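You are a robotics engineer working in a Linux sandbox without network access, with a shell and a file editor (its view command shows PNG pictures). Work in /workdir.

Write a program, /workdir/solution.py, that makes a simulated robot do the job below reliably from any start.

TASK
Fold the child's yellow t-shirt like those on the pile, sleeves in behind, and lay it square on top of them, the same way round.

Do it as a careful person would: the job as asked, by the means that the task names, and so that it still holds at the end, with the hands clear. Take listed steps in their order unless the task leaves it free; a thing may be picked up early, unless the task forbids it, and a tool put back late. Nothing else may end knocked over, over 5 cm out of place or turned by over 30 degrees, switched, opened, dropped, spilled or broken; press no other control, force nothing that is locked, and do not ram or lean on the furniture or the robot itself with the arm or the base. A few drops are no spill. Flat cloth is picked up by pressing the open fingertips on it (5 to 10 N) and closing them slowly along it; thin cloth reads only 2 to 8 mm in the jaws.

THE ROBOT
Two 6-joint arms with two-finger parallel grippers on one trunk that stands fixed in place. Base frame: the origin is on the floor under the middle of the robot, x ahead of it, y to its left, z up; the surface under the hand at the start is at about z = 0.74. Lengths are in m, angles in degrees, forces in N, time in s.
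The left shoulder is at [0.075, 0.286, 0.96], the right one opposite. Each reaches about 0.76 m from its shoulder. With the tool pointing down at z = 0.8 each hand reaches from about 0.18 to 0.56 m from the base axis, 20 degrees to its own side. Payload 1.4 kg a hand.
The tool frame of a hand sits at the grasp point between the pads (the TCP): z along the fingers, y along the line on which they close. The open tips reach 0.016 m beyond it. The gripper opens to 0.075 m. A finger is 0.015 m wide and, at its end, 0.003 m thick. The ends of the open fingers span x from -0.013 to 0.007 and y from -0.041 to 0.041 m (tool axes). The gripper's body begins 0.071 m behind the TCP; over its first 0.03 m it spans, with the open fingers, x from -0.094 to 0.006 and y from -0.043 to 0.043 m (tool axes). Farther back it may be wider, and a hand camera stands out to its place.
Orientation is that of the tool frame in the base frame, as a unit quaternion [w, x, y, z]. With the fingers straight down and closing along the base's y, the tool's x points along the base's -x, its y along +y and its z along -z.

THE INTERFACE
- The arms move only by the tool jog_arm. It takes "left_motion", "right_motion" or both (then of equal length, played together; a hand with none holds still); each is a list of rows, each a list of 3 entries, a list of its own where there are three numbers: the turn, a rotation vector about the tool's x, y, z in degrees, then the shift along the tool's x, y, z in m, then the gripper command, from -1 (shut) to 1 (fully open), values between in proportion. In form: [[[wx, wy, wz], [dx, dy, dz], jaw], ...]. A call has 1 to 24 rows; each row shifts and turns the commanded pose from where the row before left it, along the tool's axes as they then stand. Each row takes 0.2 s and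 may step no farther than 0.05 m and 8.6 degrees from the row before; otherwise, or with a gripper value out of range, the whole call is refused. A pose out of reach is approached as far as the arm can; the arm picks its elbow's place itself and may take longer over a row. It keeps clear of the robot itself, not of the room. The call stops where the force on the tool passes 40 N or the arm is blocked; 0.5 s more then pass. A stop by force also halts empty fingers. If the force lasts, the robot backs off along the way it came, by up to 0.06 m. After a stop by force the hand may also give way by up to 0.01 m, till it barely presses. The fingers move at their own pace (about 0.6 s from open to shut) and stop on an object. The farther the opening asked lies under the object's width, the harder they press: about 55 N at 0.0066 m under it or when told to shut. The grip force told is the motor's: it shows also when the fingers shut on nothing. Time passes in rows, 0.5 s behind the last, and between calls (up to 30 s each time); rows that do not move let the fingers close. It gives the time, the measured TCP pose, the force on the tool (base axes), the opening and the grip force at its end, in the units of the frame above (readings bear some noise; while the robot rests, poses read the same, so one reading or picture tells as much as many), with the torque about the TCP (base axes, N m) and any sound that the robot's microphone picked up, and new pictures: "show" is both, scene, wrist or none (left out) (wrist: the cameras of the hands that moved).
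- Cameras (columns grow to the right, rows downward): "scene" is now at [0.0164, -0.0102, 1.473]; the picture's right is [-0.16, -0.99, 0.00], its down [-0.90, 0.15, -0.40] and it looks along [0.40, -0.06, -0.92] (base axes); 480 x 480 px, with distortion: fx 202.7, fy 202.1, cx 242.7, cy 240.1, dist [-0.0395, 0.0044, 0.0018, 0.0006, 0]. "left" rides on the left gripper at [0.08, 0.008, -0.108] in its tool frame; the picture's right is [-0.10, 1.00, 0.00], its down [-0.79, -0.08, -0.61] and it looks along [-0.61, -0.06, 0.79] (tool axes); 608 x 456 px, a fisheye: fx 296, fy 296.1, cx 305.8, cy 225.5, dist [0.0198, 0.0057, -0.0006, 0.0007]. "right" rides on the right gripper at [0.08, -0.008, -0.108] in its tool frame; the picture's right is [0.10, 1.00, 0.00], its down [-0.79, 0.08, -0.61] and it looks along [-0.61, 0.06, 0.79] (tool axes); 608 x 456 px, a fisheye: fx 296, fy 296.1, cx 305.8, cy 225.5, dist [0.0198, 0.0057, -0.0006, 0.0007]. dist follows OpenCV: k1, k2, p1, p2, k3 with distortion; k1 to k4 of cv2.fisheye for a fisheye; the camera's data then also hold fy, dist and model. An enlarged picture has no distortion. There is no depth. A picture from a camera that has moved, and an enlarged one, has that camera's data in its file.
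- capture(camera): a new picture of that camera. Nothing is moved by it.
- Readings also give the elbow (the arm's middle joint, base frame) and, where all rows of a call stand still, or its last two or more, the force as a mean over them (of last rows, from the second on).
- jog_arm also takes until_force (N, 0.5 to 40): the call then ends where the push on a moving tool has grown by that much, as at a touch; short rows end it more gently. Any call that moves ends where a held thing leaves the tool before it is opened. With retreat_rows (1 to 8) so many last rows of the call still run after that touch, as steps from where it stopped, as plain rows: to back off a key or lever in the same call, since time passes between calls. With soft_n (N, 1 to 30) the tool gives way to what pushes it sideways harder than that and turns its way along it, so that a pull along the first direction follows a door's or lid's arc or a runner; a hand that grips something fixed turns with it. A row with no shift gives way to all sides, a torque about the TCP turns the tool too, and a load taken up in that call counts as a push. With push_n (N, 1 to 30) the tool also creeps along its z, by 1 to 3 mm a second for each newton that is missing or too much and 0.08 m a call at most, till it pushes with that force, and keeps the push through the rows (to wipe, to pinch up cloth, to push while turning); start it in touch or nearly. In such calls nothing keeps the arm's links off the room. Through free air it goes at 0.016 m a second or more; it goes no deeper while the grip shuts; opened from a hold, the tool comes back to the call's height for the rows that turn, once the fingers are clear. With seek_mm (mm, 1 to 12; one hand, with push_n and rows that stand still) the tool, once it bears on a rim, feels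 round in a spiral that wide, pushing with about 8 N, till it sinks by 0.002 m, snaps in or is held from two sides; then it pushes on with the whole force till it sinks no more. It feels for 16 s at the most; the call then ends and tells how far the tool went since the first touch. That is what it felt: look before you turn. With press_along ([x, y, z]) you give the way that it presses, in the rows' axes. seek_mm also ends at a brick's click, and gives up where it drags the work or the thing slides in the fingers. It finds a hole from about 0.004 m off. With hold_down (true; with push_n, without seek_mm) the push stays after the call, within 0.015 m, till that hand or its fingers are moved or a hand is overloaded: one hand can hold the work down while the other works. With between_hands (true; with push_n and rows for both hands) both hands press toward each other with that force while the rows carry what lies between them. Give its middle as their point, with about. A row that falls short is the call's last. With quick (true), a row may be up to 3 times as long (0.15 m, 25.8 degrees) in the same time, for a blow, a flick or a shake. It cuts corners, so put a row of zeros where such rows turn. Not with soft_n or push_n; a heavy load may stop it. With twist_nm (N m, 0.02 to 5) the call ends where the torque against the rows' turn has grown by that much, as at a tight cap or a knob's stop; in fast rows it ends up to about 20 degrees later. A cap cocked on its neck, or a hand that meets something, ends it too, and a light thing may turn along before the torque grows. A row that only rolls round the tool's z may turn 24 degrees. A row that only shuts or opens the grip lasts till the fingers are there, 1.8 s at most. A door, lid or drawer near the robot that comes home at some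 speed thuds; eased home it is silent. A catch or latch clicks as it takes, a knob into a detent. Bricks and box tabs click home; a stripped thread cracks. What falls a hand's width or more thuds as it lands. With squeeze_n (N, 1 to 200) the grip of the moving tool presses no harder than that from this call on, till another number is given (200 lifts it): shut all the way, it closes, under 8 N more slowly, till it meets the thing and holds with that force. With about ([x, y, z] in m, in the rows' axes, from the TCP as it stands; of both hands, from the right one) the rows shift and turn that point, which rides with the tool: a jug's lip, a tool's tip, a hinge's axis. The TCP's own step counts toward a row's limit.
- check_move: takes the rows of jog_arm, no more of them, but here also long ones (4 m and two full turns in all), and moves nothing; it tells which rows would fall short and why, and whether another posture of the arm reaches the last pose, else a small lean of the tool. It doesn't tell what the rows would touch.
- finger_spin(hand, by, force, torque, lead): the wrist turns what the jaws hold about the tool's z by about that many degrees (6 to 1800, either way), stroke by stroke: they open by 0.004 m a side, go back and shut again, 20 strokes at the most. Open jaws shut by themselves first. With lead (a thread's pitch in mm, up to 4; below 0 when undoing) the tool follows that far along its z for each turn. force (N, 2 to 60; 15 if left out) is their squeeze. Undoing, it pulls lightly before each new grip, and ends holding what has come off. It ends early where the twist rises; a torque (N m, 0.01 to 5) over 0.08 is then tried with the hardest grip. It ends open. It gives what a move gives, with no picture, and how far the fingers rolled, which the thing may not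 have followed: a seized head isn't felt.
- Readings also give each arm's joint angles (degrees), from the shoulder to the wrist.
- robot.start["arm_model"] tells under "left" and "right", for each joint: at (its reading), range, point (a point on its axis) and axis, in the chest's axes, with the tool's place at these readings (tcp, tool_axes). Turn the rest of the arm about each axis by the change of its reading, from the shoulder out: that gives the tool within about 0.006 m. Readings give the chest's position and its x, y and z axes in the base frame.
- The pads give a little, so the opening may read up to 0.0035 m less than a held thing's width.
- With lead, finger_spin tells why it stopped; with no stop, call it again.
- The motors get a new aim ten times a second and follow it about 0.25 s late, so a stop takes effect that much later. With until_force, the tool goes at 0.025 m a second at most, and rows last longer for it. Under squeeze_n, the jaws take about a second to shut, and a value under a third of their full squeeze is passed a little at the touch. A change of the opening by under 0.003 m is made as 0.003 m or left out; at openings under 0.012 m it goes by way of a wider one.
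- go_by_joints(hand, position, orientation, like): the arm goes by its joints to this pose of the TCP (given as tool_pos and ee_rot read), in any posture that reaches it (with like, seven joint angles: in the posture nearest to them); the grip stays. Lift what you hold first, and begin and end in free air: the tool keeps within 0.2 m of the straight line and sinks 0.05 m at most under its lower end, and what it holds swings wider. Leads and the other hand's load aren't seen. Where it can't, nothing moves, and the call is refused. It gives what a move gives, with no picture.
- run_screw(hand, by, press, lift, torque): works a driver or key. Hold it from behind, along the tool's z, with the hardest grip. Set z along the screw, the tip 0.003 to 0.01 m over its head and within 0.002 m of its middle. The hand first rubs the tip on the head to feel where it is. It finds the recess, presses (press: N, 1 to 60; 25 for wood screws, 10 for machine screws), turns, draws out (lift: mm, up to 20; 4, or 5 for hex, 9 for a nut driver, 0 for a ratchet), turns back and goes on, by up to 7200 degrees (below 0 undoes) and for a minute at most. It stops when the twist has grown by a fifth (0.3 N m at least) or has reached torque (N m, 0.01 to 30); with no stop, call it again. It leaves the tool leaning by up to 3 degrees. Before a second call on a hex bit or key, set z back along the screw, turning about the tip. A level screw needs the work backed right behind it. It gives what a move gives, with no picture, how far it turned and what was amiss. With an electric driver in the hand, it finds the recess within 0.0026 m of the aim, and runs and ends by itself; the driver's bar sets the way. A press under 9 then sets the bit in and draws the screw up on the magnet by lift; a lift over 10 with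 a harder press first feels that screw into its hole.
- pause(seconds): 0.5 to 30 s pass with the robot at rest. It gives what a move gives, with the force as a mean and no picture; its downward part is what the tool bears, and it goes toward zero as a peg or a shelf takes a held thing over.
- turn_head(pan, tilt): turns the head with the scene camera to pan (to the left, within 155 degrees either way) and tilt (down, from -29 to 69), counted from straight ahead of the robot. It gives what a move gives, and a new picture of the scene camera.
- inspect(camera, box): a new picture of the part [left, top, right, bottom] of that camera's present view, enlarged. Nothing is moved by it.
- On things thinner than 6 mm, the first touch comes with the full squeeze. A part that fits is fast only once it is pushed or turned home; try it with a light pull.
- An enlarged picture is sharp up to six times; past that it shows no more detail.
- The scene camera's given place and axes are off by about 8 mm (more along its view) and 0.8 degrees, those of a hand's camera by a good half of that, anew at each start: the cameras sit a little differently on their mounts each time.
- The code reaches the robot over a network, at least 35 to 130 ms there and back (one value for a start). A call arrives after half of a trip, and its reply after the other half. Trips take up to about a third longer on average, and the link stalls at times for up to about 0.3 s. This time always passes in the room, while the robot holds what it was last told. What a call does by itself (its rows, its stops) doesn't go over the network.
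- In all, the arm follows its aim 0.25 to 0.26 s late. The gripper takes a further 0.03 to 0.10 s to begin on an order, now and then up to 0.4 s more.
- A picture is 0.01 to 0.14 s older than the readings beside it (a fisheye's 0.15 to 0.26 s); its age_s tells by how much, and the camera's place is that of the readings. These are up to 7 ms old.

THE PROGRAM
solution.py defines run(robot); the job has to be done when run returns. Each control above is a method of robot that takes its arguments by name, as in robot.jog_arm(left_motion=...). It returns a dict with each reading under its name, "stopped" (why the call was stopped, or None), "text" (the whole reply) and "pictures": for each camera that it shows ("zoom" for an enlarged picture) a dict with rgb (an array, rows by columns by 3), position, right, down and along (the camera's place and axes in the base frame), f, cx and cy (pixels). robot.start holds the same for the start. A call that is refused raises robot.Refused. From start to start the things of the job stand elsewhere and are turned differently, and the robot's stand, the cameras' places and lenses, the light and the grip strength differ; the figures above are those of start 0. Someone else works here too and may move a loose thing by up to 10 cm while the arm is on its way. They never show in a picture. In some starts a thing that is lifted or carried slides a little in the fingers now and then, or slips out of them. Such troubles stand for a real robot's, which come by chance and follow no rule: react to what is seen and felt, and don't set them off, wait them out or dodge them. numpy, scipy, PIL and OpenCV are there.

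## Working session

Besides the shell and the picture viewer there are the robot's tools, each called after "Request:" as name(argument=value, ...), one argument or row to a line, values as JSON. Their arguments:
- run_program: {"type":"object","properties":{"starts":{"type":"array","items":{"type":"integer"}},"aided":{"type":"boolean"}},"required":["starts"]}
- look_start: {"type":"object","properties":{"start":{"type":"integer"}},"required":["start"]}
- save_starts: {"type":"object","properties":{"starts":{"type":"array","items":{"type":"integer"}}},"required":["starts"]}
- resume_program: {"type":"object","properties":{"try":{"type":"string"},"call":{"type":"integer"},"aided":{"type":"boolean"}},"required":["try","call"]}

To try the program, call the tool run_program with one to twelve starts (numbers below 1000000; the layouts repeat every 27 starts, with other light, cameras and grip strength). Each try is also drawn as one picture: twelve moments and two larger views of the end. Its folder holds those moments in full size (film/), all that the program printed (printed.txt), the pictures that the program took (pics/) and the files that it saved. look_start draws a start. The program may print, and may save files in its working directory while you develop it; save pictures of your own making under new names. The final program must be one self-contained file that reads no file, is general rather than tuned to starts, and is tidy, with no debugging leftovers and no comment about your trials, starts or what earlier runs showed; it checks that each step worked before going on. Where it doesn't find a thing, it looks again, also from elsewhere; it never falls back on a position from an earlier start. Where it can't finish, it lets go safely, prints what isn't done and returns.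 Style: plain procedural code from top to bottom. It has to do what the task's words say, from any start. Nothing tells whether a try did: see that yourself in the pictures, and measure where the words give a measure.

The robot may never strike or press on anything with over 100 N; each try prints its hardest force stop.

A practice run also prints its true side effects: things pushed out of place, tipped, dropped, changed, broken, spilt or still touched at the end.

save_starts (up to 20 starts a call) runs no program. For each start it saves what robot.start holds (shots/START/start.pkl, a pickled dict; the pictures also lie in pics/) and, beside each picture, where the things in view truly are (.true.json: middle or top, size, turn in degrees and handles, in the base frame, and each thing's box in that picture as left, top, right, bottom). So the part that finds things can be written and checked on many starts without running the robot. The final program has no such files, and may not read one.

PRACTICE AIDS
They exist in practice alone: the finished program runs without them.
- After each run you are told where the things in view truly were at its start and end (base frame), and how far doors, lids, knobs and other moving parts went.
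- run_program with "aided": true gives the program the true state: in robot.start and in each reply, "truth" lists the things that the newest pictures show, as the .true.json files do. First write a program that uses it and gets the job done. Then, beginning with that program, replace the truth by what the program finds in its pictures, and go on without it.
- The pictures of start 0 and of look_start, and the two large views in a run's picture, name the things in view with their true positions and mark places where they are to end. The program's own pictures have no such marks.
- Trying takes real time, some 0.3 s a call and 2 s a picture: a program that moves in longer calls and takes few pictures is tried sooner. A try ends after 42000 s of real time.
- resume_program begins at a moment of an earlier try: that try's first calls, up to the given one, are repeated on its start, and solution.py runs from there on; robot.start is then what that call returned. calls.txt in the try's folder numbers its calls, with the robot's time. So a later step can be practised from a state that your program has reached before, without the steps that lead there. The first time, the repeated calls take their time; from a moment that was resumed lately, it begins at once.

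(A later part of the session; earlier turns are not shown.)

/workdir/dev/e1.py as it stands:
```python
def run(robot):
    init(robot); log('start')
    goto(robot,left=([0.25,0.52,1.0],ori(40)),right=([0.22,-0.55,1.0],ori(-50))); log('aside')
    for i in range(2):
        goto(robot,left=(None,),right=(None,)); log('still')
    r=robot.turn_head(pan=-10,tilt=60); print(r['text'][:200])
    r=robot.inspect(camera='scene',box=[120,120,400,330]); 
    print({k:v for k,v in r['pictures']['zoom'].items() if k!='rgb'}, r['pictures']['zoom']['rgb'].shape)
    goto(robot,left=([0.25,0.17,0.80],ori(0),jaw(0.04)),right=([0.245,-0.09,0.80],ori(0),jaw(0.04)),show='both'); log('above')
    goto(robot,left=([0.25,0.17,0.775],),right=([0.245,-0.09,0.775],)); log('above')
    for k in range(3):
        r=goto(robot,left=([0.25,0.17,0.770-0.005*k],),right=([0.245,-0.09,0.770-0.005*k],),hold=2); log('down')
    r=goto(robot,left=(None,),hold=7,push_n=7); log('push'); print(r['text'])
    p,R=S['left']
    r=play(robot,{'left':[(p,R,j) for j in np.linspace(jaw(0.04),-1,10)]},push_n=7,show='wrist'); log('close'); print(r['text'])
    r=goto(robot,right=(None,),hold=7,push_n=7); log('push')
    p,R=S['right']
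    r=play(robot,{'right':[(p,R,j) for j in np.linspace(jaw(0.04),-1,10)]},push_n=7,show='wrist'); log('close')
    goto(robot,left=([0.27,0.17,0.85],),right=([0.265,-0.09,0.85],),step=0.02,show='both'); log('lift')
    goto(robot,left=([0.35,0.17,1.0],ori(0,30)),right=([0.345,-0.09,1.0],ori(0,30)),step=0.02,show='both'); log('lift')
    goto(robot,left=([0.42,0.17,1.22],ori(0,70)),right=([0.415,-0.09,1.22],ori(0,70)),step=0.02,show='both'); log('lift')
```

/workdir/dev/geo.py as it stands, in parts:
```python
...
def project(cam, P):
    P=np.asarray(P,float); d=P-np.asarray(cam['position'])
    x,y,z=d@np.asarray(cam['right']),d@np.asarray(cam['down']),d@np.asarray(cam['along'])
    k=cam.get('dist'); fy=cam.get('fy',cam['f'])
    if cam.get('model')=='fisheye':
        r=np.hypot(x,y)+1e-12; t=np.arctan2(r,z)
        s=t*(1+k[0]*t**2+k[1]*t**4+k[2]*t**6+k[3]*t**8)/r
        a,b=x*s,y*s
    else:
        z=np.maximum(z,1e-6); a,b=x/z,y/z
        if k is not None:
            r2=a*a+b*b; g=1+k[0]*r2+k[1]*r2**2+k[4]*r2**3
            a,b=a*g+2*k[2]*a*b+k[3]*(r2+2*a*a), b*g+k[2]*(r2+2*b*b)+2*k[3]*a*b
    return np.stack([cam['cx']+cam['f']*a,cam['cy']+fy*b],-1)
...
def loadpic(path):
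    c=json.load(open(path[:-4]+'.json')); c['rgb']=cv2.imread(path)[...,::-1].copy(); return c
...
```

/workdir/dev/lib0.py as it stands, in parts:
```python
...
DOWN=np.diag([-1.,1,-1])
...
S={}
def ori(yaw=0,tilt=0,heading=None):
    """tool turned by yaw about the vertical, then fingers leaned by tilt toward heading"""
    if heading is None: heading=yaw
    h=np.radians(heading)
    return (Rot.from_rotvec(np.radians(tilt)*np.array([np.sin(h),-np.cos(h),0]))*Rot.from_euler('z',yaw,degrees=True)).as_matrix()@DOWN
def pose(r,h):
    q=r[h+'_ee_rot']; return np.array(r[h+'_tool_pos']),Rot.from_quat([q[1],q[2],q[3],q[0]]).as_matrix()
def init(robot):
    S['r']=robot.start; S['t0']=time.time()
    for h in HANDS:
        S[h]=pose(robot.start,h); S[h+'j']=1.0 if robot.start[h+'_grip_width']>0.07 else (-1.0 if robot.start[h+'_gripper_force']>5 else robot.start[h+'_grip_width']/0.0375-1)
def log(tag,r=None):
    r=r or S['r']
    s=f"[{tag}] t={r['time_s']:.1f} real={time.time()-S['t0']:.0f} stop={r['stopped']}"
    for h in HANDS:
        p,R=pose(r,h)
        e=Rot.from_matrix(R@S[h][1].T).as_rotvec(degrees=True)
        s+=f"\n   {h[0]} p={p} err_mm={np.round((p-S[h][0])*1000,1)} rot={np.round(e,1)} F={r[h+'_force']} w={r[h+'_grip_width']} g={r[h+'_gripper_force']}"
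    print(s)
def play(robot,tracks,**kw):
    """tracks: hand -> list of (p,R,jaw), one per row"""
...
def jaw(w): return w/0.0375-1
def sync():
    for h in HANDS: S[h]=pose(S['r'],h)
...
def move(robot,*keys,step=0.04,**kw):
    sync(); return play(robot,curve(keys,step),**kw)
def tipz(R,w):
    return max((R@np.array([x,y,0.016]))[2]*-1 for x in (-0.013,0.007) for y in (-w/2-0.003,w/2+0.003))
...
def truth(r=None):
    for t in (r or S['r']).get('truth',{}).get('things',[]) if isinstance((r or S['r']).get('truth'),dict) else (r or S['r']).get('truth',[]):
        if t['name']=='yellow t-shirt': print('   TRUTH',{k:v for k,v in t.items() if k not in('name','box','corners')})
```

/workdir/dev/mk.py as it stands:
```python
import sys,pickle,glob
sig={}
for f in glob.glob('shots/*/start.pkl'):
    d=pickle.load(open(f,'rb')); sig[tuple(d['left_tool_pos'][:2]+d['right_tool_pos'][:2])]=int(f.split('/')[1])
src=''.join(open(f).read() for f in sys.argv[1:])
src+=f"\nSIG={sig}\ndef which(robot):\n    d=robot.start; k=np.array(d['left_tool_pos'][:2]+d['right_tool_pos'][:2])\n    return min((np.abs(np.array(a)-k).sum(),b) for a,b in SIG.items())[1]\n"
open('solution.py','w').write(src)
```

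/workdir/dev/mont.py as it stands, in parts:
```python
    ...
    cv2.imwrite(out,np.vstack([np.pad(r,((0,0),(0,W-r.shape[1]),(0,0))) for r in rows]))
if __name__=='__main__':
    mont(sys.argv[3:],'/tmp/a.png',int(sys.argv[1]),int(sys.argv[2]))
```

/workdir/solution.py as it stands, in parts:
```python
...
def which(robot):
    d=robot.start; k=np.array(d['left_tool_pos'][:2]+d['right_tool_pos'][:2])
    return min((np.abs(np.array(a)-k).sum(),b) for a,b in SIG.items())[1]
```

View /tmp/a.png

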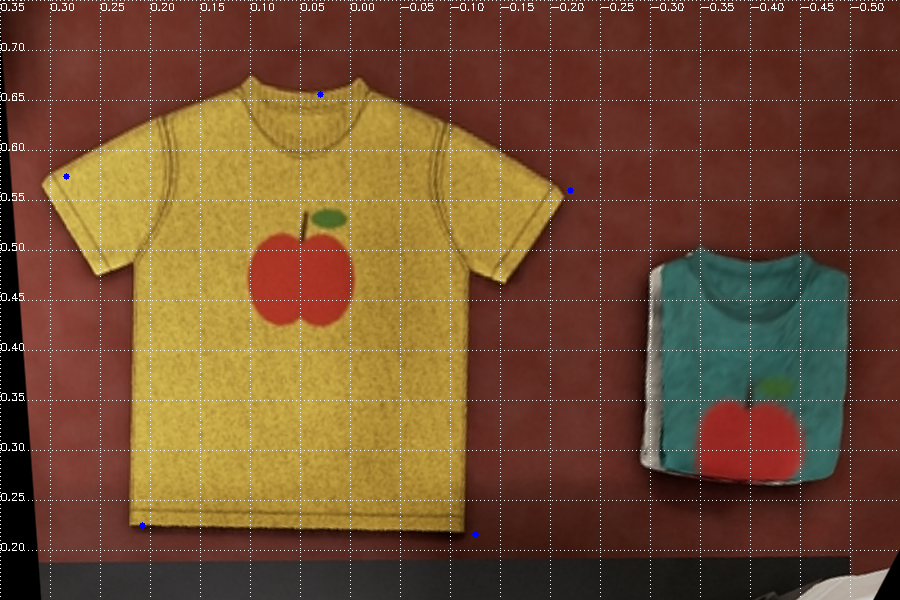

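```bash
cd /workdir; cat >> dev/geo.py <<'E'
HALF=np.array([[0,0.1665],[0.257,0.1665],[0.249,0.203],[0.343,0.259],[0.408,0.150],[0.438,0.068],[0.452,0.054],[0.440,0.035],[0.436,0]])
OUT=np.vstack([HALF,HALF[-2::-1]*[1,-1]])
def rays(cam,uv):
    uv=np.asarray(uv,float).reshape(-1,1,2); K=np.array([[cam['f'],0,cam['cx']],[0,cam.get('fy',cam['f']),cam['cy']],[0,0,1.]])
    if cam.get('model')=='fisheye': ab=cv2.fisheye.undistortPoints(uv,K,np.array(cam['dist'],float))
    else: ab=cv2.undistortPoints(uv,K,np.array(cam.get('dist',np.zeros(5)),float))
    ab=ab.reshape(-1,2)
    return ab[:,:1]*np.array(cam['right'])+ab[:,1:]*np.array(cam['down'])+np.array(cam['along'])
def polydist(P,poly):
    a=poly; b=np.roll(poly,-1,0); e=b-a
    t=np.clip(((P[:,None]-a)*e).sum(-1)/(e*e).sum(-1),0,1); d=P[:,None]-a-t[...,None]*e
    n=np.linalg.norm(d,axis=-1); i=n.argmin(1); r=np.arange(len(P))
    return n[r,i]*np.sign(e[i,0]*d[r,i,1]-e[i,1]*d[r,i,0])
def truthof(s):
    T={}
    for c in ['scene','left','right']:
        for t in json.load(open(f'/workdir/shots/{s}/pics/000_{c}.true.json'))['things']: T[t['name']]=t
    return T
def trueframe(t):
    o=np.array(t['own_corners'])[:,:2]; c=(o[0]+o[1])/2; v=o[0]-o[1]+o[3]-o[2]; v/=np.linalg.norm(v)
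    return c,np.array([v[1],-v[0]]),v
E
cat > dev/tilt.py <<'E'
import sys; sys.path.insert(0,'dev')
from geo import *
from scipy.optimize import least_squares
from scipy.spatial.transform import Rotation as Rot
np.set_printoptions(precision=1,suppress=True)
def edgepts(rgb):
    f=cv2.GaussianBlur(rgb,(0,0),1.0).astype(float); R,G,B=f[...,0],f[...,1],f[...,2]; s=R+G+B+1
    yel=((G-B)/s>0.16)&(G>0.62*R); red=(G<0.62*R)&(R>35)
    n,l,st,_=cv2.connectedComponentsWithStats(yel.astype(np.uint8)); yel=np.isin(l,[i for i in range(1,n) if st[i,4]>400])
    e=yel&~cv2.erode(yel.astype(np.uint8),np.ones((3,3))).astype(bool)&cv2.dilate(red.astype(np.uint8),np.ones((5,5))).astype(bool)
    return np.argwhere(e)[:,::-1]
def fit(cam,t,tcp):
    c,u,v=trueframe(t); D=rays(cam,edgepts(cam['rgb'])[::3]); C=np.array(cam['position'])
    def res(x,D):
        r=Rot.from_rotvec(np.radians(x[:3])); d=r.apply(D); o=tcp+r.apply(C-tcp)+x[3:]/1000
        P=(o+d*((0.743-o[2])/np.minimum(d[:,2],-1e-3))[:,None])[:,:2]-c
        return polydist(np.c_[P@u,P@v],OUT)*1000
    D=D[np.abs(res(np.zeros(6),D))<45]
    x=least_squares(lambda x:np.r_[res(x,D),x[3:]/8],np.zeros(6),loss='soft_l1',f_scale=2).x
    x=least_squares(lambda x:np.r_[res(x,D),x[3:]/8],x,loss='cauchy',f_scale=1.5).x
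    return x,np.median(np.abs(res(x,D)))
if __name__=='__main__':
  for s in [0,1,2,3,4,5,6,7,8,9,10,11,28,55,82,109]:
    d=pickle.load(open(f'shots/{s}/start.pkl','rb')); t=truthof(s)['yellow t-shirt']
    print(s,*[f"{h} {x} {e:.1f} |" for h in ['left','right'] for x,e in [fit(d['pictures'][h],t,np.array(d[h+'_tool_pos']))]])
  t=truthof(1)['yellow t-shirt']
  for f,p in [('004_start1/pics/006_left.png',[0.2489,0.1688,0.8015]),('004_start1/pics/006_right.png',[0.244,-0.0897,0.8038])]:
    print(f,fit(loadpic('runs/'+f),t,np.array(p)))
E
python3 dev/tilt.py
```

```text
0 left [-2.7  0.4 -1.9 -0.4 -4.8  3.1] 0.6 | right [ 1.3 -3.7  4.4 -5.4  4.2  5.3] 0.7 |
1 left [-0.3 -0.4 -0.3  1.6 -2.4 -0.4] 0.6 | right [-0.9  2.2 -1.2 -3.8 -5.2 10.7] 0.5 |
2 left [ 1.1  1.5  5.5  2.  -1.6  0.4] 0.5 | right [-3.8  4.1 -2.3  2.3 -9.   5.6] 0.5 |
3 left [-0.3  3.8  3.1  0.9  4.5  4.7] 0.6 | right [-0.2  0.4 -0.7 -2.4 -2.4 -0.4] 0.5 |
4 left [-0.6  1.7 -0.4 -6.2 -0.9  4.7] 0.8 | right [-1.4  0.3  2.5  4.8 -0.1  3.8] 0.6 |
5 left [ 1.1 -0.1  0.8 -4.4 -5.9  6. ] 0.6 | right [ 0.5 -2.8 -0.7  3.8  2.1 -1.7] 0.5 |
6 left [ 0.1  0.8 -0.8  4.8 -2.4  5. ] 0.6 | right [-1.  -1.4 -2.3 10.7 -1.8 -1.5] 0.6 |
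7 left [ 0.3  4.1  4.5  0.4  2.  10.8] 0.7 | right [ 0.   1.9  1.3  3.1 -2.9  2.7] 0.6 |
8 left [-1.  -4.5  0.8  3.6 -4.4  0.2] 0.6 | right [ -0.7  -2.6  -1.8 -11.3   0.3   1.2] 0.5 |
9 left [-2.3  1.3 -1.4  0.4 -0.8  7. ] 0.8 | right [-0.4 -2.  -2.1 -3.6 -0.4  1.4] 0.5 |
10 left [ 1.7 -1.4  3.1  0.8  2.8  6.9] 0.6 | right [  2.1  -2.7   2.1  -9.4   5.4 -10. ] 0.4 |
11 left [ 2.1  2.   2.6 -0.4 12.9 -2.2] 0.6 | right [ 1.6 -0.8 -0.   3.6  3.1  2.1] 0.5 |
28 left [-1.3 -0.2  1.  -1.3  1.3 -2.4] 0.6 | right [ -0.4   0.9  -1.5  -3.7 -10.1 -13.3] 0.4 |
55 left [-0.4 -0.5  0.4  4.   0.2 -1.6] 0.6 | right [-0.2  2.3 -1.3  1.6 -6.2  1.6] 0.5 |
82 left [-0.8 -0.2  1.2  0.1  4.9 -0.5] 0.6 | right [-0.3  1.9 -1.5 -2.9 -3.4 -1.7] 0.6 |
109 left [ -0.8  -0.3   0.9 -11.5   4.1  12.4] 0.6 | right [-0.3  2.3 -1.5 -6.9 -4.  14.6] 0.5 |
004_start1/pics/006_left.png (array([ 1.4, -0.1,  0.1, -4.3,  3.1,  8.8]), np.float64(0.450737999456576))
004_start1/pics/006_right.png (array([  0.9,   3.7,  -0.9,  -2.5, -13.8,   5.3]), np.float64(0.2586081897465995))
```

```bash
cd /workdir; python3 - <<'E'
s=open('dev/lib0.py').read()
s=s.replace("    print(s)\n","    note(s)\n").replace("print('   TRUTH'","note('   TRUTH'")
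s=s.replace("def log(tag","def note(*a):\n    with open('log.txt','a') as f: print(*a,file=f)\ndef log(tag")
s+='''
def things(r):
    t=r.get('truth',[]); t=t.get('things',[]) if isinstance(t,dict) else t
    return {a['name']:a for a in t}
def trueframe(t):
    o=np.array(t['own_corners'])[:,:2]; c=(o[0]+o[1])/2; v=o[0]-o[1]+o[3]-o[2]; v/=np.linalg.norm(v)
    return c,np.array([v[1],-v[0]]),v
'''
open('dev/lib0.py','w').write(s)
E
cat > dev/e3.py <<'E'
def run(robot):
    init(robot); n=which(robot)
    c,u,v=trueframe(things(robot.start)['yellow t-shirt'])
    rng=np.random.default_rng(n)
    move(robot,dict(left=([0.3,0.25,0.86],ori(0)),right=([0.3,-0.25,0.86],ori(0))),step=0.048)
    for i,(h,uu) in enumerate([('left',0.20),('right',0.20),('left',0.125),('right',0.125),('left',0.05),('right',0.05)]):
        s=1 if h=='left' else -1; o='right' if s>0 else 'left'
        w=float(rng.choice([0.03,0.05,0.07])); push=float(rng.choice([5,8,12])); tilt=float(rng.choice([0,0,-2,2,-4,4])); nc=int(rng.choice([3,6]))
        xy=c+uu*u+s*0.09*v; R=Rot.from_euler('x',tilt,degrees=True).as_matrix()@ori(0,10)
        move(robot,{h:([*xy,0.81],R,jaw(w)),o:([0.3,-s*0.3,0.86],ori(0))},step=0.048)
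        r=move(robot,{h:([*xy,0.747+tipz(R,w)],)},show='wrist'); p0,R0=pose(r,h)
        sync(); r=play(robot,{h:[(*S[h],jaw(w))]*4},push_n=push); p1,R1=pose(r,h); f1=r[h+'_mean force']; m1=r[h+'_moment']; t1=r['time_s']
        sync(); r=play(robot,{h:[(*S[h],j) for j in np.linspace(jaw(w),-1,nc+1)[1:]]},push_n=push); p2,R2=pose(r,h)
        S[h+'j']=-1; st=r['stopped']; w2=r[h+'_grip_width']; t2=r['time_s']
        r=move(robot,{h:(p2+[0,0,0.015],)})
        note('P',n,i,h,w,push,tilt,nc,'z1',round(p1[2]-tipz(R1,w),4),'F',f1,'M',m1,'shift',np.round((p2-p1)*1000,1),'w',w2,r[h+'_grip_width'],'g',r[h+'_gripper_force'],'dt',round(t2-t1,1),'stop' if st else '', '#',p0.tolist(),np.round(Rot.from_matrix(R0@DOWN).as_rotvec(degrees=True),2).tolist())
        move(robot,{h:(None,None,0)},{h:(None,)},{h:(p2+[0,0,0.06],)})
    note('real',time.time()-S['t0'],S['r']['time_s'])
E
python3 dev/mk.py dev/lib0.py dev/e3.py
```

```text
(no output)
```

Request:
run_program(
  starts=[0,1,3,4,5,6,8,9,12,14,20,21],
  aided=true,
)

```text
start 0: the program crashed; ended at 49 s after 28 calls; force stops 0; side effects: none; picture: runs/007_start0/film.png
truly, at the start (base frame, m): yellow t-shirt middle [0.4, -0.06, 0.742], its own corners (two of the hem, then the upper outer ends) [[0.169, 0.107, 0.742], [0.168, -0.226, 0.742], [0.514, -0.313, 0.743], [0.515, 0.192, 0.743]], the middle of its top edge [0.603, -0.06, 0.742], 100% lying open
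truly, at the end (base frame, m): yellow t-shirt middle [0.398, -0.044, 0.743], its own corners (two of the hem, then the upper outer ends) [[0.195, 0.123, 0.742], [0.17, -0.167, 0.748], [0.493, -0.293, 0.742], [0.488, 0.189, 0.742]], the middle of its top edge [0.602, -0.049, 0.742], 94% lying open; folded teal t-shirt middle [0.407, -0.523, 0.771], turned -80.0 degrees; folded white t-shirt middle [0.418, -0.511, 0.75], turned -83.0 degrees
Traceback (most recent call last):
  File "solution.py", line 113, in run
    sync(); r=play(robot,{h:[(*S[h],jaw(w))]*4},push_n=push); p1,R1=pose(r,h); f1=r[h+'_mean force']; m1=r[h+'_moment']; t1=r['time_s']
                                                                                  ~^^^^^^^^^^^^^^^^^
KeyError: 'left_mean force'

start 1: the program crashed; ended at 54 s after 34 calls; force stops 0; side effects: apple tee is still touched; picture: runs/007_start1/film.png
truly, at the start (base frame, m): yellow t-shirt middle [0.452, 0.035, 0.742], its own corners (two of the hem, then the upper outer ends) [[0.225, 0.208, 0.742], [0.216, -0.125, 0.742], [0.559, -0.22, 0.743], [0.574, 0.284, 0.743]], the middle of its top edge [0.655, 0.029, 0.742], 100% lying open; folded teal t-shirt middle [0.369, -0.398, 0.771], turned -93.0 degrees; folded white t-shirt middle [0.379, -0.398, 0.75], turned -96.0 degrees
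truly, at the end (base frame, m): yellow t-shirt middle [0.452, 0.033, 0.743], its own corners (two of the hem, then the upper outer ends) [[0.223, 0.166, 0.742], [0.228, -0.123, 0.743], [0.552, -0.218, 0.742], [0.563, 0.28, 0.742]], the middle of its top edge [0.654, 0.029, 0.742], 99% lying open; folded white t-shirt middle [0.379, -0.398, 0.75], turned -96.0 degrees; folded teal t-shirt middle [0.369, -0.398, 0.771], turned -93.0 degrees
Traceback (most recent call last):
  File "solution.py", line 113, in run
    sync(); r=play(robot,{h:[(*S[h],jaw(w))]*4},push_n=push); p1,R1=pose(r,h); f1=r[h+'_mean force']; m1=r[h+'_moment']; t1=r['time_s']
                                                                                  ~^^^^^^^^^^^^^^^^^
KeyError: 'right_mean force'

start 3: the program ran to its end; ended at 66 s after 37 calls; force stops 0; side effects: none; picture: runs/007_start3/film.png
truly, at the start (base frame, m): yellow t-shirt middle [0.488, -0.017, 0.742], its own corners (two of the hem, then the upper outer ends) [[0.255, 0.147, 0.742], [0.258, -0.186, 0.742], [0.605, -0.268, 0.743], [0.6, 0.237, 0.743]], the middle of its top edge [0.691, -0.015, 0.742], 100% lying open; folded teal t-shirt middle [0.354, -0.462, 0.771], turned -87.0 degrees; folded white t-shirt middle [0.365, -0.457, 0.75], turned -90.0 degrees
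truly, at the end (base frame, m): yellow t-shirt middle [0.479, 0.001, 0.744], its own corners (two of the hem, then the upper outer ends) [[0.266, 0.135, 0.742], [0.255, -0.143, 0.748], [0.577, -0.246, 0.741], [0.571, 0.237, 0.741]], the middle of its top edge [0.683, -0.002, 0.742], 92% lying open; folded white t-shirt middle [0.365, -0.457, 0.75], turned -90.0 degrees; folded teal t-shirt middle [0.354, -0.462, 0.771], turned -87.0 degrees

start 4: the program crashed; ended at 49 s after 28 calls; force stops 0; side effects: none; picture: runs/007_start4/film.png
truly, at the start (base frame, m): yellow t-shirt middle [0.421, -0.012, 0.742], its own corners (two of the hem, then the upper outer ends) [[0.193, 0.16, 0.742], [0.186, -0.173, 0.742], [0.53, -0.267, 0.743], [0.541, 0.237, 0.743]], the middle of its top edge [0.624, -0.017, 0.742], 100% lying open; folded teal t-shirt middle [0.422, -0.437, 0.771], turned -105.0 degrees; folded white t-shirt middle [0.432, -0.436, 0.75], turned -108.0 degrees
truly, at the end (base frame, m): yellow t-shirt middle [0.421, -0.01, 0.744], its own corners (two of the hem, then the upper outer ends) [[0.207, 0.148, 0.742], [0.208, -0.157, 0.742], [0.5, -0.246, 0.741], [0.523, 0.234, 0.741]], the middle of its top edge [0.622, -0.014, 0.742], 92% lying open; folded teal t-shirt middle [0.422, -0.437, 0.771], turned -105.0 degrees; folded white t-shirt middle [0.432, -0.436, 0.75], turned -108.0 degrees
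Traceback (most recent call last):
  File "solution.py", line 113, in run
    sync(); r=play(robot,{h:[(*S[h],jaw(w))]*4},push_n=push); p1,R1=pose(r,h); f1=r[h+'_mean force']; m1=r[h+'_moment']; t1=r['time_s']
                                                                                  ~^^^^^^^^^^^^^^^^^
KeyError: 'left_mean force'

start 5: the program crashed; ended at 50 s after 28 calls; force stops 0; side effects: none; picture: runs/007_start5/film.png
truly, at the start (base frame, m): yellow t-shirt middle [0.438, -0.013, 0.742], its own corners (two of the hem, then the upper outer ends) [[0.196, 0.137, 0.742], [0.219, -0.195, 0.742], [0.57, -0.256, 0.743], [0.535, 0.247, 0.743]], the middle of its top edge [0.64, 0.002, 0.742], 100% lying open; folded teal t-shirt middle [0.441, -0.393, 0.771], turned -65.0 degrees; folded white t-shirt middle [0.448, -0.387, 0.75], turned -68.0 degrees
truly, at the end (base frame, m): yellow t-shirt middle [0.436, -0.003, 0.744], its own corners (two of the hem, then the upper outer ends) [[0.224, 0.151, 0.742], [0.232, -0.169, 0.742], [0.549, -0.24, 0.741], [0.508, 0.24, 0.742]], the middle of its top edge [0.639, 0.01, 0.742], 93% lying open; folded teal t-shirt middle [0.441, -0.393, 0.771], turned -65.0 degrees; folded white t-shirt middle [0.448, -0.387, 0.75], turned -68.0 degrees
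Traceback (most recent call last):
  File "solution.py", line 113, in run
    sync(); r=play(robot,{h:[(*S[h],jaw(w))]*4},push_n=push); p1,R1=pose(r,h); f1=r[h+'_mean force']; m1=r[h+'_moment']; t1=r['time_s']
                                                                                  ~^^^^^^^^^^^^^^^^^
KeyError: 'left_mean force'

start 6: the program ran to its end; ended at 78 s after 37 calls; force stops 0; side effects: none; picture: runs/007_start6/film.png
truly, at the start (base frame, m): yellow t-shirt middle [0.461, -0.007, 0.742], its own corners (two of the hem, then the upper outer ends) [[0.226, 0.154, 0.742], [0.234, -0.179, 0.742], [0.582, -0.256, 0.743], [0.57, 0.248, 0.743]], the middle of its top edge [0.664, -0.002, 0.742], 100% lying open; folded teal t-shirt middle [0.361, -0.462, 0.771], turned -101.0 degrees; folded white t-shirt middle [0.371, -0.463, 0.75], turned -104.0 degrees
truly, at the end (base frame, m): yellow t-shirt middle [0.455, 0.0, 0.744], its own corners (two of the hem, then the upper outer ends) [[0.242, 0.132, 0.743], [0.233, -0.14, 0.748], [0.558, -0.243, 0.742], [0.547, 0.242, 0.741]], the middle of its top edge [0.658, 0.0, 0.742], 93% lying open; folded white t-shirt middle [0.371, -0.463, 0.75], turned -104.0 degrees; folded teal t-shirt middle [0.361, -0.462, 0.771], turned -101.0 degrees

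start 8: the program crashed; ended at 55 s after 28 calls; force stops 0; side effects: none; picture: runs/007_start8/film.png
truly, at the start (base frame, m): yellow t-shirt middle [0.451, 0.041, 0.742], its own corners (two of the hem, then the upper outer ends) [[0.21, 0.192, 0.742], [0.231, -0.14, 0.742], [0.582, -0.204, 0.743], [0.55, 0.3, 0.743]], the middle of its top edge [0.654, 0.053, 0.742], 100% lying open; folded teal t-shirt middle [0.35, -0.418, 0.771], turned -79.0 degrees; folded white t-shirt middle [0.361, -0.406, 0.75], turned -82.0 degrees
truly, at the end (base frame, m): yellow t-shirt middle [0.449, 0.05, 0.744], its own corners (two of the hem, then the upper outer ends) [[0.24, 0.203, 0.742], [0.241, -0.114, 0.742], [0.561, -0.19, 0.742], [0.523, 0.291, 0.741]], the middle of its top edge [0.652, 0.062, 0.742], 93% lying open; folded teal t-shirt middle [0.35, -0.418, 0.771], turned -79.0 degrees; folded white t-shirt middle [0.361, -0.406, 0.75], turned -82.0 degrees
Traceback (most recent call last):
  File "solution.py", line 113, in run
    sync(); r=play(robot,{h:[(*S[h],jaw(w))]*4},push_n=push); p1,R1=pose(r,h); f1=r[h+'_mean force']; m1=r[h+'_moment']; t1=r['time_s']
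                                                                                  ~^^^^^^^^^^^^^^^^^
KeyError: 'left_mean force'

start 9: the program crashed; ended at 53 s after 28 calls; force stops 0; side effects: none; picture: runs/007_start9/film.png
truly, at the start (base frame, m): yellow t-shirt middle [0.429, 0.023, 0.742], its own corners (two of the hem, then the upper outer ends) [[0.193, 0.184, 0.742], [0.202, -0.149, 0.742], [0.55, -0.226, 0.743], [0.537, 0.279, 0.743]], the middle of its top edge [0.632, 0.029, 0.742], 100% lying open; folded teal t-shirt middle [0.392, -0.407, 0.771], turned -94.0 degrees; folded white t-shirt middle [0.402, -0.408, 0.75], turned -97.0 degrees
truly, at the end (base frame, m): yellow t-shirt middle [0.426, 0.025, 0.743], its own corners (two of the hem, then the upper outer ends) [[0.206, 0.181, 0.742], [0.222, -0.143, 0.742], [0.533, -0.213, 0.742], [0.511, 0.274, 0.741]], the middle of its top edge [0.628, 0.034, 0.742], 96% lying open; folded teal t-shirt middle [0.392, -0.407, 0.771], turned -94.0 degrees; folded white t-shirt middle [0.402, -0.408, 0.75], turned -97.0 degrees
Traceback (most recent call last):
  File "solution.py", line 113, in run
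    sync(); r=play(robot,{h:[(*S[h],jaw(w))]*4},push_n=push); p1,R1=pose(r,h); f1=r[h+'_mean force']; m1=r[h+'_moment']; t1=r['time_s']
                                                                                  ~^^^^^^^^^^^^^^^^^
KeyError: 'left_mean force'

start 12: the program crashed; ended at 52 s after 28 calls; force stops 0; side effects: none; picture: runs/007_start12/film.png
truly, at the start (base frame, m): yellow t-shirt middle [0.419, -0.058, 0.742], its own corners (two of the hem, then the upper outer ends) [[0.202, 0.127, 0.742], [0.175, -0.204, 0.742], [0.513, -0.318, 0.743], [0.554, 0.185, 0.743]], the middle of its top edge [0.621, -0.074, 0.742], 100% lying open; folded teal t-shirt middle [0.321, -0.515, 0.771], turned -104.0 degrees; folded white t-shirt middle [0.331, -0.515, 0.75], turned -106.0 degrees
truly, at the end (base frame, m): yellow t-shirt middle [0.417, -0.051, 0.744], its own corners (two of the hem, then the upper outer ends) [[0.224, 0.126, 0.743], [0.195, -0.195, 0.742], [0.484, -0.298, 0.742], [0.544, 0.187, 0.742]], the middle of its top edge [0.617, -0.07, 0.742], 94% lying open; folded teal t-shirt middle [0.321, -0.515, 0.771], turned -104.0 degrees; folded white t-shirt middle [0.331, -0.515, 0.75], turned -106.0 degrees
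Traceback (most recent call last):
  File "solution.py", line 113, in run
    sync(); r=play(robot,{h:[(*S[h],jaw(w))]*4},push_n=push); p1,R1=pose(r,h); f1=r[h+'_mean force']; m1=r[h+'_moment']; t1=r['time_s']
                                                                                  ~^^^^^^^^^^^^^^^^^
KeyError: 'left_mean force'

start 14: the program crashed; ended at 51 s after 28 calls; force stops 0; side effects: none; picture: runs/007_start14/film.png
truly, at the start (base frame, m): yellow t-shirt middle [0.443, 0.071, 0.742], its own corners (two of the hem, then the upper outer ends) [[0.217, 0.244, 0.742], [0.207, -0.089, 0.742], [0.55, -0.185, 0.743], [0.564, 0.32, 0.743]], the middle of its top edge [0.646, 0.065, 0.742], 100% lying open; folded teal t-shirt middle [0.434, -0.3, 0.771], turned -87.0 degrees; folded white t-shirt middle [0.445, -0.294, 0.75], turned -90.0 degrees
truly, at the end (base frame, m): yellow t-shirt middle [0.443, 0.076, 0.743], its own corners (two of the hem, then the upper outer ends) [[0.234, 0.245, 0.742], [0.224, -0.083, 0.747], [0.535, -0.173, 0.741], [0.552, 0.321, 0.742]], the middle of its top edge [0.643, 0.07, 0.742], 98% lying open; folded teal t-shirt middle [0.434, -0.3, 0.771], turned -87.0 degrees; folded white t-shirt middle [0.445, -0.294, 0.75], turned -90.0 degrees
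Traceback (most recent call last):
  File "solution.py", line 113, in run
    sync(); r=play(robot,{h:[(*S[h],jaw(w))]*4},push_n=push); p1,R1=pose(r,h); f1=r[h+'_mean force']; m1=r[h+'_moment']; t1=r['time_s']
                                                                                  ~^^^^^^^^^^^^^^^^^
KeyError: 'left_mean force'

start 20: the program crashed; ended at 43 s after 28 calls; force stops 0; side effects: none; picture: runs/007_start20/film.png
truly, at the start (base frame, m): yellow t-shirt middle [0.436, -0.069, 0.742], its own corners (two of the hem, then the upper outer ends) [[0.205, 0.098, 0.742], [0.204, -0.235, 0.742], [0.55, -0.322, 0.743], [0.552, 0.183, 0.743]], the middle of its top edge [0.639, -0.07, 0.742], 100% lying open; folded teal t-shirt middle [0.367, -0.455, 0.771], turned -95.0 degrees; folded white t-shirt middle [0.377, -0.457, 0.75], turned -98.0 degrees
truly, at the end (base frame, m): yellow t-shirt middle [0.434, -0.064, 0.743], its own corners (two of the hem, then the upper outer ends) [[0.216, 0.097, 0.742], [0.221, -0.225, 0.742], [0.51, -0.297, 0.741], [0.539, 0.181, 0.742]], the middle of its top edge [0.636, -0.068, 0.742], 95% lying open; folded teal t-shirt middle [0.367, -0.455, 0.771], turned -95.0 degrees; folded white t-shirt middle [0.377, -0.457, 0.75], turned -98.0 degrees
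Traceback (most recent call last):
  File "solution.py", line 113, in run
    sync(); r=play(robot,{h:[(*S[h],jaw(w))]*4},push_n=push); p1,R1=pose(r,h); f1=r[h+'_mean force']; m1=r[h+'_moment']; t1=r['time_s']
                                                                                  ~^^^^^^^^^^^^^^^^^
KeyError: 'left_mean force'

start 21: the program crashed; ended at 49 s after 28 calls; force stops 0; side effects: none; picture: runs/007_start21/film.png
truly, at the start (base frame, m): yellow t-shirt middle [0.421, -0.022, 0.742], its own corners (two of the hem, then the upper outer ends) [[0.18, 0.13, 0.742], [0.201, -0.202, 0.742], [0.551, -0.266, 0.743], [0.52, 0.237, 0.743]], the middle of its top edge [0.624, -0.009, 0.742], 100% lying open; folded teal t-shirt middle [0.333, -0.381, 0.771], turned -83.0 degrees; folded white t-shirt middle [0.345, -0.372, 0.75], turned -86.0 degrees
truly, at the end (base frame, m): yellow t-shirt middle [0.421, -0.022, 0.743], its own corners (two of the hem, then the upper outer ends) [[0.188, 0.123, 0.744], [0.227, -0.206, 0.742], [0.531, -0.257, 0.741], [0.509, 0.233, 0.742]], the middle of its top edge [0.621, -0.009, 0.742], 98% lying open; folded teal t-shirt middle [0.333, -0.381, 0.771], turned -83.0 degrees; folded white t-shirt middle [0.345, -0.372, 0.75], turned -86.0 degrees
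Traceback (most recent call last):
  File "solution.py", line 113, in run
    sync(); r=play(robot,{h:[(*S[h],jaw(w))]*4},push_n=push); p1,R1=pose(r,h); f1=r[h+'_mean force']; m1=r[h+'_moment']; t1=r['time_s']
                                                                                  ~^^^^^^^^^^^^^^^^^
KeyError: 'left_mean force'
```

```bash
cd /workdir; ls runs; ls runs/*_start3; cat runs/*/log.txt | grep real
```

```text
002_start1
004_start1
006_start109
006_start28
006_start55
006_start82
007_start0
007_start1
007_start12
007_start14
007_start20
007_start21
007_start3
007_start4
007_start5
007_start6
007_start8
007_start9
calls.txt
film
film.png
log.txt
pics
printed.txt
solution.py
real 1549.3375084400177 66.4
real 1628.658109664917 77.5
```

```bash
cd /workdir; cat > dev/an3.py <<'E'
import sys,glob,re; sys.path.insert(0,'dev')
from tilt import *
rows=[]
for d in sorted(glob.glob('runs/007_start*')):
    n=int(d.split('start')[1]); t=truthof(n)['yellow t-shirt']; err={}
    L=[l for l in open(d+'/log.txt') if l.startswith('P')]
    for h in ['left','right']:
        f=sorted(glob.glob(f'{d}/pics/*_{h}.png'))[1]; l=[a for a in L if f' {h} ' in a][0]
        p=eval(l.split('#')[1].split('] [')[0]+']'); err[h]=fit(loadpic(f),t,np.array(p))[0]
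    for l in L:
        a=l.split(); h=a[3]; rr=eval('['+l.split('#')[1].split('] [')[1])
        M=eval(re.search(r'M (\[.*?\])',l).group(1)); F=eval(re.search(r'F (\[.*?\])',l).group(1))
        rows.append((float(a[4]),rr[0]+err[h][0],f"{n:2d} {a[2]}{h[0]} w{a[4]} push{a[5][:-2]:>2} nc{a[7]} tilt{rr[0]+err[h][0]:5.1f} z{a[9]:6} Fz{F[2]:5.1f} Mx{M[0]:5.2f} sy{re.search(r'shift \[(.*?)\]',l).group(1).split()[1]:>5} "+l[l.index(' w ')+1:].split('#')[0]))
for r in sorted(rows): print(r[2])
E
python3 dev/an3.py; tail -4 runs/007_start0/calls.txt
```

```text
 9 1r w0.03 push 8 nc6 tilt-10.7 z0.7401 Fz  6.0 Mx 0.20 sy  1.7 w 0.0 0.0 g 34.9 dt 3.5  
 8 1r w0.03 push 5 nc6 tilt -4.7 z0.7415 Fz  1.8 Mx-0.09 sy -1.2 w 0.0015 0.0015 g 55.1 dt 2.9  
 1 1r w0.03 push 5 nc6 tilt -2.3 z0.7427 Fz  2.7 Mx 0.03 sy  0.1 w 0.0022 0.0022 g 14.7 dt 8.0  
14 1r w0.03 push12 nc6 tilt -1.6 z0.7408 Fz  9.7 Mx 0.21 sy  3.3 w 0.0032 0.0031 g 17.2 dt 6.8  
12 1r w0.03 push 5 nc3 tilt -1.6 z0.7437 Fz  4.7 Mx 0.08 sy   1. w 0.0038 0.0038 g 20.0 dt 6.4  
 0 2l w0.03 push12 nc6 tilt -0.5 z0.7393 Fz 11.0 Mx 0.28 sy  0.8 w 0.0039 0.0039 g 8.9 dt 6.8  
21 0l w0.03 push12 nc6 tilt -0.4 z0.7398 Fz 10.8 Mx 0.14 sy -0.7 w 0.003 0.003 g 49.7 dt 2.4  
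 3 2l w0.03 push 5 nc3 tilt -0.3 z0.7436 Fz  6.8 Mx-0.04 sy -0.3 w 0.0031 0.0029 g 56.4 dt 2.8  
14 3r w0.03 push12 nc6 tilt  0.5 z0.7413 Fz 11.6 Mx-0.18 sy  0.4 w 0.0046 0.0043 g 11.1 dt 6.7  
14 0l w0.03 push12 nc3 tilt  1.7 z0.7382 Fz  8.8 Mx-0.24 sy -1.9 w 0.0023 0.0023 g 58.2 dt 1.8  
 1 3r w0.03 push12 nc3 tilt  2.0 z0.7415 Fz 10.9 Mx-0.06 sy  1.1 w 0.002 0.002 g 50.3 dt 2.0  
 1 2l w0.03 push 5 nc3 tilt  2.8 z0.7417 Fz  1.3 Mx 0.01 sy -0.3 w 0.003 0.003 g 50.9 dt 2.1  
21 2l w0.03 push 8 nc6 tilt  3.4 z0.7407 Fz  6.4 Mx-0.18 sy -3.1 w 0.0018 0.0018 g 50.2 dt 2.0  
20 2l w0.03 push 8 nc3 tilt  3.7 z0.7421 Fz  9.1 Mx-0.01 sy -1.4 w 0.0027 0.0027 g 57.1 dt 2.1  
 0 1r w0.03 push 5 nc3 tilt  3.9 z0.7409 Fz  1.1 Mx 0.01 sy  0.8 w 0.0007 0.0002 g 0.0 dt 6.6  
 3 1r w0.03 push12 nc6 tilt  5.4 z0.7397 Fz  9.6 Mx-0.27 sy -1.5 w 0.0 0.0 g 43.0 dt 3.0  
21 3r w0.03 push 8 nc3 tilt  6.2 z0.7423 Fz  5.7 Mx-0.24 sy -0.7 w 0.0035 0.0032 g 19.9 dt 11.6  
20 3r w0.03 push 5 nc6 tilt  7.4 z0.7416 Fz  1.8 Mx-0.07 sy  0.1 w 0.0032 0.0032 g 57.1 dt 2.4  
 9 0l w0.05 push12 nc3 tilt-67.3 z0.7386 Fz  9.0 Mx-0.44 sy -4.1 w 0.0037 0.0037 g 59.0 dt 3.1  
 9 2l w0.05 push12 nc6 tilt-67.3 z0.739  Fz 10.1 Mx-0.50 sy -2.8 w 0.0044 0.0044 g 52.2 dt 2.9  
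 8 3r w0.05 push 8 nc3 tilt -8.5 z0.7414 Fz  8.5 Mx 0.35 sy  4.5 w 0.003 0.003 g 53.4 dt 2.3  
 1 0l w0.05 push 8 nc6 tilt -5.6 z0.7401 Fz  6.1 Mx 0.32 sy -0.2 w 0.0027 0.0027 g 49.9 dt 2.9  
 6 3r w0.05 push12 nc3 tilt -4.4 z0.7403 Fz 10.6 Mx 0.48 sy  6.4 w 0.0054 0.0054 g 8.6 dt 11.0  
12 2l w0.05 push 8 nc3 tilt -3.6 z0.7419 Fz  6.7 Mx 0.31 sy  1.6 w 0.0041 0.0038 g 51.2 dt 2.6  
 1 4l w0.05 push 8 nc3 tilt -1.5 z0.7427 Fz  1.3 Mx 0.00 sy   0. w 0.0333 0.0037 g 6.0 dt 1.7  
14 2l w0.05 push 8 nc6 tilt -1.1 z0.7406 Fz  3.3 Mx 0.21 sy  2.6 w 0.003 0.0029 g 43.4 dt 2.6  
 8 2l w0.05 push12 nc3 tilt -0.6 z0.7382 Fz  6.5 Mx 0.46 sy  2.2 w 0.0049 0.0047 g 11.9 dt 6.7  
 4 2l w0.05 push 8 nc3 tilt -0.3 z0.7418 Fz  7.9 Mx 0.17 sy -0.1 w 0.0033 0.0033 g 41.8 dt 2.6  
21 1r w0.05 push12 nc3 tilt  0.6 z0.7415 Fz  9.9 Mx 0.43 sy  2.9 w 0.0032 0.0032 g 35.3 dt 2.4  
 3 3r w0.05 push 8 nc3 tilt  0.7 z0.7408 Fz  9.2 Mx 0.12 sy  2.3 w 0.0031 0.0031 g 50.2 dt 2.7  
12 0l w0.05 push 5 nc6 tilt  2.2 z0.7425 Fz  2.1 Mx-0.14 sy -2.7 w 0.0032 0.0032 g 50.6 dt 2.8  
 4 3r w0.05 push12 nc3 tilt  2.9 z0.7406 Fz 10.3 Mx-0.29 sy   1. w 0.0044 0.0041 g 12.4 dt 6.4  
 6 5r w0.05 push 5 nc6 tilt  3.2 z0.7427 Fz  1.0 Mx-0.02 sy  0.7 w 0.003 0.0027 g 57.0 dt 7.6  
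 5 3r w0.05 push 8 nc3 tilt  4.6 z0.7403 Fz  7.2 Mx-0.35 sy -0.9 w 0.0032 0.0032 g 57.0 dt 2.2  
 6 2l w0.05 push12 nc6 tilt  4.6 z0.7405 Fz 10.8 Mx 0.19 sy -0.9 w 0.0032 0.0032 g 42.3 dt 3.3  
 3 5r w0.05 push 8 nc6 tilt  5.1 z0.7397 Fz  4.0 Mx-0.33 sy  3.8 w 0.0031 0.0031 g 53.0 dt 2.2  
 6 0l w0.05 push 8 nc3 tilt  6.4 z0.7409 Fz  6.0 Mx-0.29 sy -2.7 w 0.003 0.003 g 57.0 dt 2.2  
 5 1r w0.05 push 8 nc3 tilt  6.9 z0.7391 Fz  6.4 Mx-0.35 sy -1.9 w 0.0024 0.0024 g 56.9 dt 2.2  
 0 3r w0.05 push 8 nc6 tilt  8.0 z0.7399 Fz  0.9 Mx-0.04 sy  0.3 w 0.0018 0.0018 g 45.2 dt 2.3  
 9 3r w0.07 push12 nc6 tilt-10.4 z0.74   Fz 10.3 Mx 0.64 sy  8.7 w 0.0037 0.0037 g 14.3 dt 12.5  
 0 0l w0.07 push 8 nc3 tilt -0.9 z0.7399 Fz  4.8 Mx 0.34 sy  0.7 w 0.0039 0.0039 g 54.6 dt 2.2  
 5 0l w0.07 push12 nc6 tilt -0.3 z0.7399 Fz  9.8 Mx 0.52 sy   0. w 0.0046 0.0046 g 16.5 dt 8.1  
 3 4l w0.07 push12 nc3 tilt -0.3 z0.7427 Fz 12.1 Mx-0.01 sy -0.5 w 0.0046 0.0044 g 15.6 dt 6.8  
 8 0l w0.07 push 5 nc6 tilt -0.0 z0.7403 Fz  0.9 Mx 0.03 sy  0.5 w 0.0042 0.0042 g 14.0 dt 12.5  
 3 0l w0.07 push 5 nc3 tilt  0.1 z0.7438 Fz  4.5 Mx 0.10 sy -0.8 w 0.0048 0.0048 g 15.1 dt 6.9  
12 3r w0.07 push12 nc3 tilt  0.4 z0.7414 Fz 10.3 Mx 0.48 sy  3.4 w 0.0049 0.0046 g 6.0 dt 7.2  
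 5 2l w0.07 push 5 nc3 tilt  0.5 z0.7417 Fz  2.3 Mx 0.00 sy   0. w 0.007 0.007 g 18.3 dt 7.1  
 6 1r w0.07 push 8 nc3 tilt  1.5 z0.7393 Fz  6.1 Mx-0.39 sy  0.1 w 0.0051 0.0049 g 8.4 dt 7.1  
 6 4l w0.07 push12 nc3 tilt  2.9 z0.7413 Fz  6.7 Mx 0.46 sy  3.3 w 0.0046 0.0043 g 8.0 dt 6.8  
 4 0l w0.07 push12 nc6 tilt  3.7 z0.7407 Fz 10.4 Mx-0.54 sy -6.8 w 0.0041 0.0041 g 58.5 dt 7.0  
 4 1r w0.07 push12 nc3 tilt  5.0 z0.7396 Fz  9.9 Mx-0.62 sy -2.4 w 0.0044 0.0044 g 58.6 dt 2.8  
20 0l w0.07 push 5 nc3 tilt  5.8 z0.7444 Fz  5.1 Mx-0.21 sy  -3. w 0.0044 0.0044 g 57.0 dt 3.2  
20 1r w0.07 push 5 nc6 tilt  6.0 z0.7412 Fz  1.9 Mx 0.10 sy  1.2 w 0.0042 0.0042 g 56.8 dt 3.7  
25 45.6 s jog_arm
26 47.5 s jog_arm
27 48.5 s jog_arm
28 49.3 s jog_arm
```

```bash
cd /workdir; cat >> dev/lib0.py <<'E'
def check(robot,*keys):
    sync(); a={}
    for h in keys[0]:
        p0,R0=S[h]; rows=[]
        for k in keys:
            p,R=np.array(k[h][0],float),k[h][1]
            rows.append([Rot.from_matrix(R0.T@R).as_rotvec(degrees=True).tolist(),(R0.T@(p-p0)).tolist(),1.0]); p0,R0=p,R
        a[h+'_motion']=rows
    return robot.check_move(**a)
E
cat > dev/e4.py <<'E'
def run(robot):
    init(robot)
    move(robot,dict(left=([0.35,0.35,0.9],ori(0)),right=([0.35,-0.35,0.9],ori(0))),step=0.048)
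    r=check(robot,dict(left=([0.2,0.1,0.76],ori(0,20))));note({k:v for k,v in r.items()})
    r=check(robot,dict(left=([0.35,0.1,0.76],ori(0,20))));note({k:v for k,v in r.items()})
    import re
    def brief(r): return re.sub(r'\s+',' ',r['text'])[:330]
    for yaw,tilt in [(0,0),(0,-20),(0,20),(0,40),(-90,0),(45,0),(-45,0)]:
        for x in np.arange(0.36,0.12,-0.01):
            r=check(robot,dict(right=([0.36,0.0,0.85],ori(-yaw,tilt,0))),dict(right=([x,0.0,0.76],ori(-yaw,tilt,0))))
            if 'short' in r['text']: note('near',yaw,tilt,round(x,2),brief(r)); break
    for y in [-0.05,0.05,0.15]:
      for xn,tn in [(0.25,0),(0.25,15),(0.33,0),(0.33,20),(0.33,35)]:
        for tf in [40]:
            r=check(robot,dict(left=([0.55,0.3,0.85],ori(0,tf)),right=([0.33,-0.2,0.85],ori(0,tn))),dict(left=([0.6,y,0.76],ori(0,tf)),right=([xn,y,0.76],ori(0,tn))))
            note('pair',y,xn,tn,tf,brief(r))
    note('real',time.time()-S['t0'],S['r']['time_s'])
E
python3 dev/mk.py dev/lib0.py dev/e4.py
```

```text
(no output)
```

Request:
run_program(
  starts=[10],
)

```text
start 10: the program ran to its end; ended at 9 s after 97 calls; force stops 0; side effects: none; picture: runs/008_start10/film.png
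truly, at the start (base frame, m): yellow t-shirt middle [0.556, 0.097, 0.742], its own corners (two of the hem, then the upper outer ends) [[0.318, 0.254, 0.742], [0.332, -0.078, 0.742], [0.681, -0.15, 0.743], [0.66, 0.354, 0.742]], the middle of its top edge [0.759, 0.106, 0.742], 100% lying open; folded teal t-shirt middle [0.554, -0.328, 0.771], turned -111.0 degrees; folded white t-shirt middle [0.563, -0.325, 0.75], turned -114.0 degrees
truly, at the end (base frame, m): yellow t-shirt middle [0.556, 0.097, 0.742], its own corners (two of the hem, then the upper outer ends) [[0.318, 0.254, 0.742], [0.332, -0.078, 0.742], [0.681, -0.15, 0.743], [0.66, 0.354, 0.742]], the middle of its top edge [0.759, 0.106, 0.742], 100% lying open; folded teal t-shirt middle [0.554, -0.328, 0.771], turned -111.0 degrees; folded white t-shirt middle [0.563, -0.325, 0.75], turned -114.0 degrees
```

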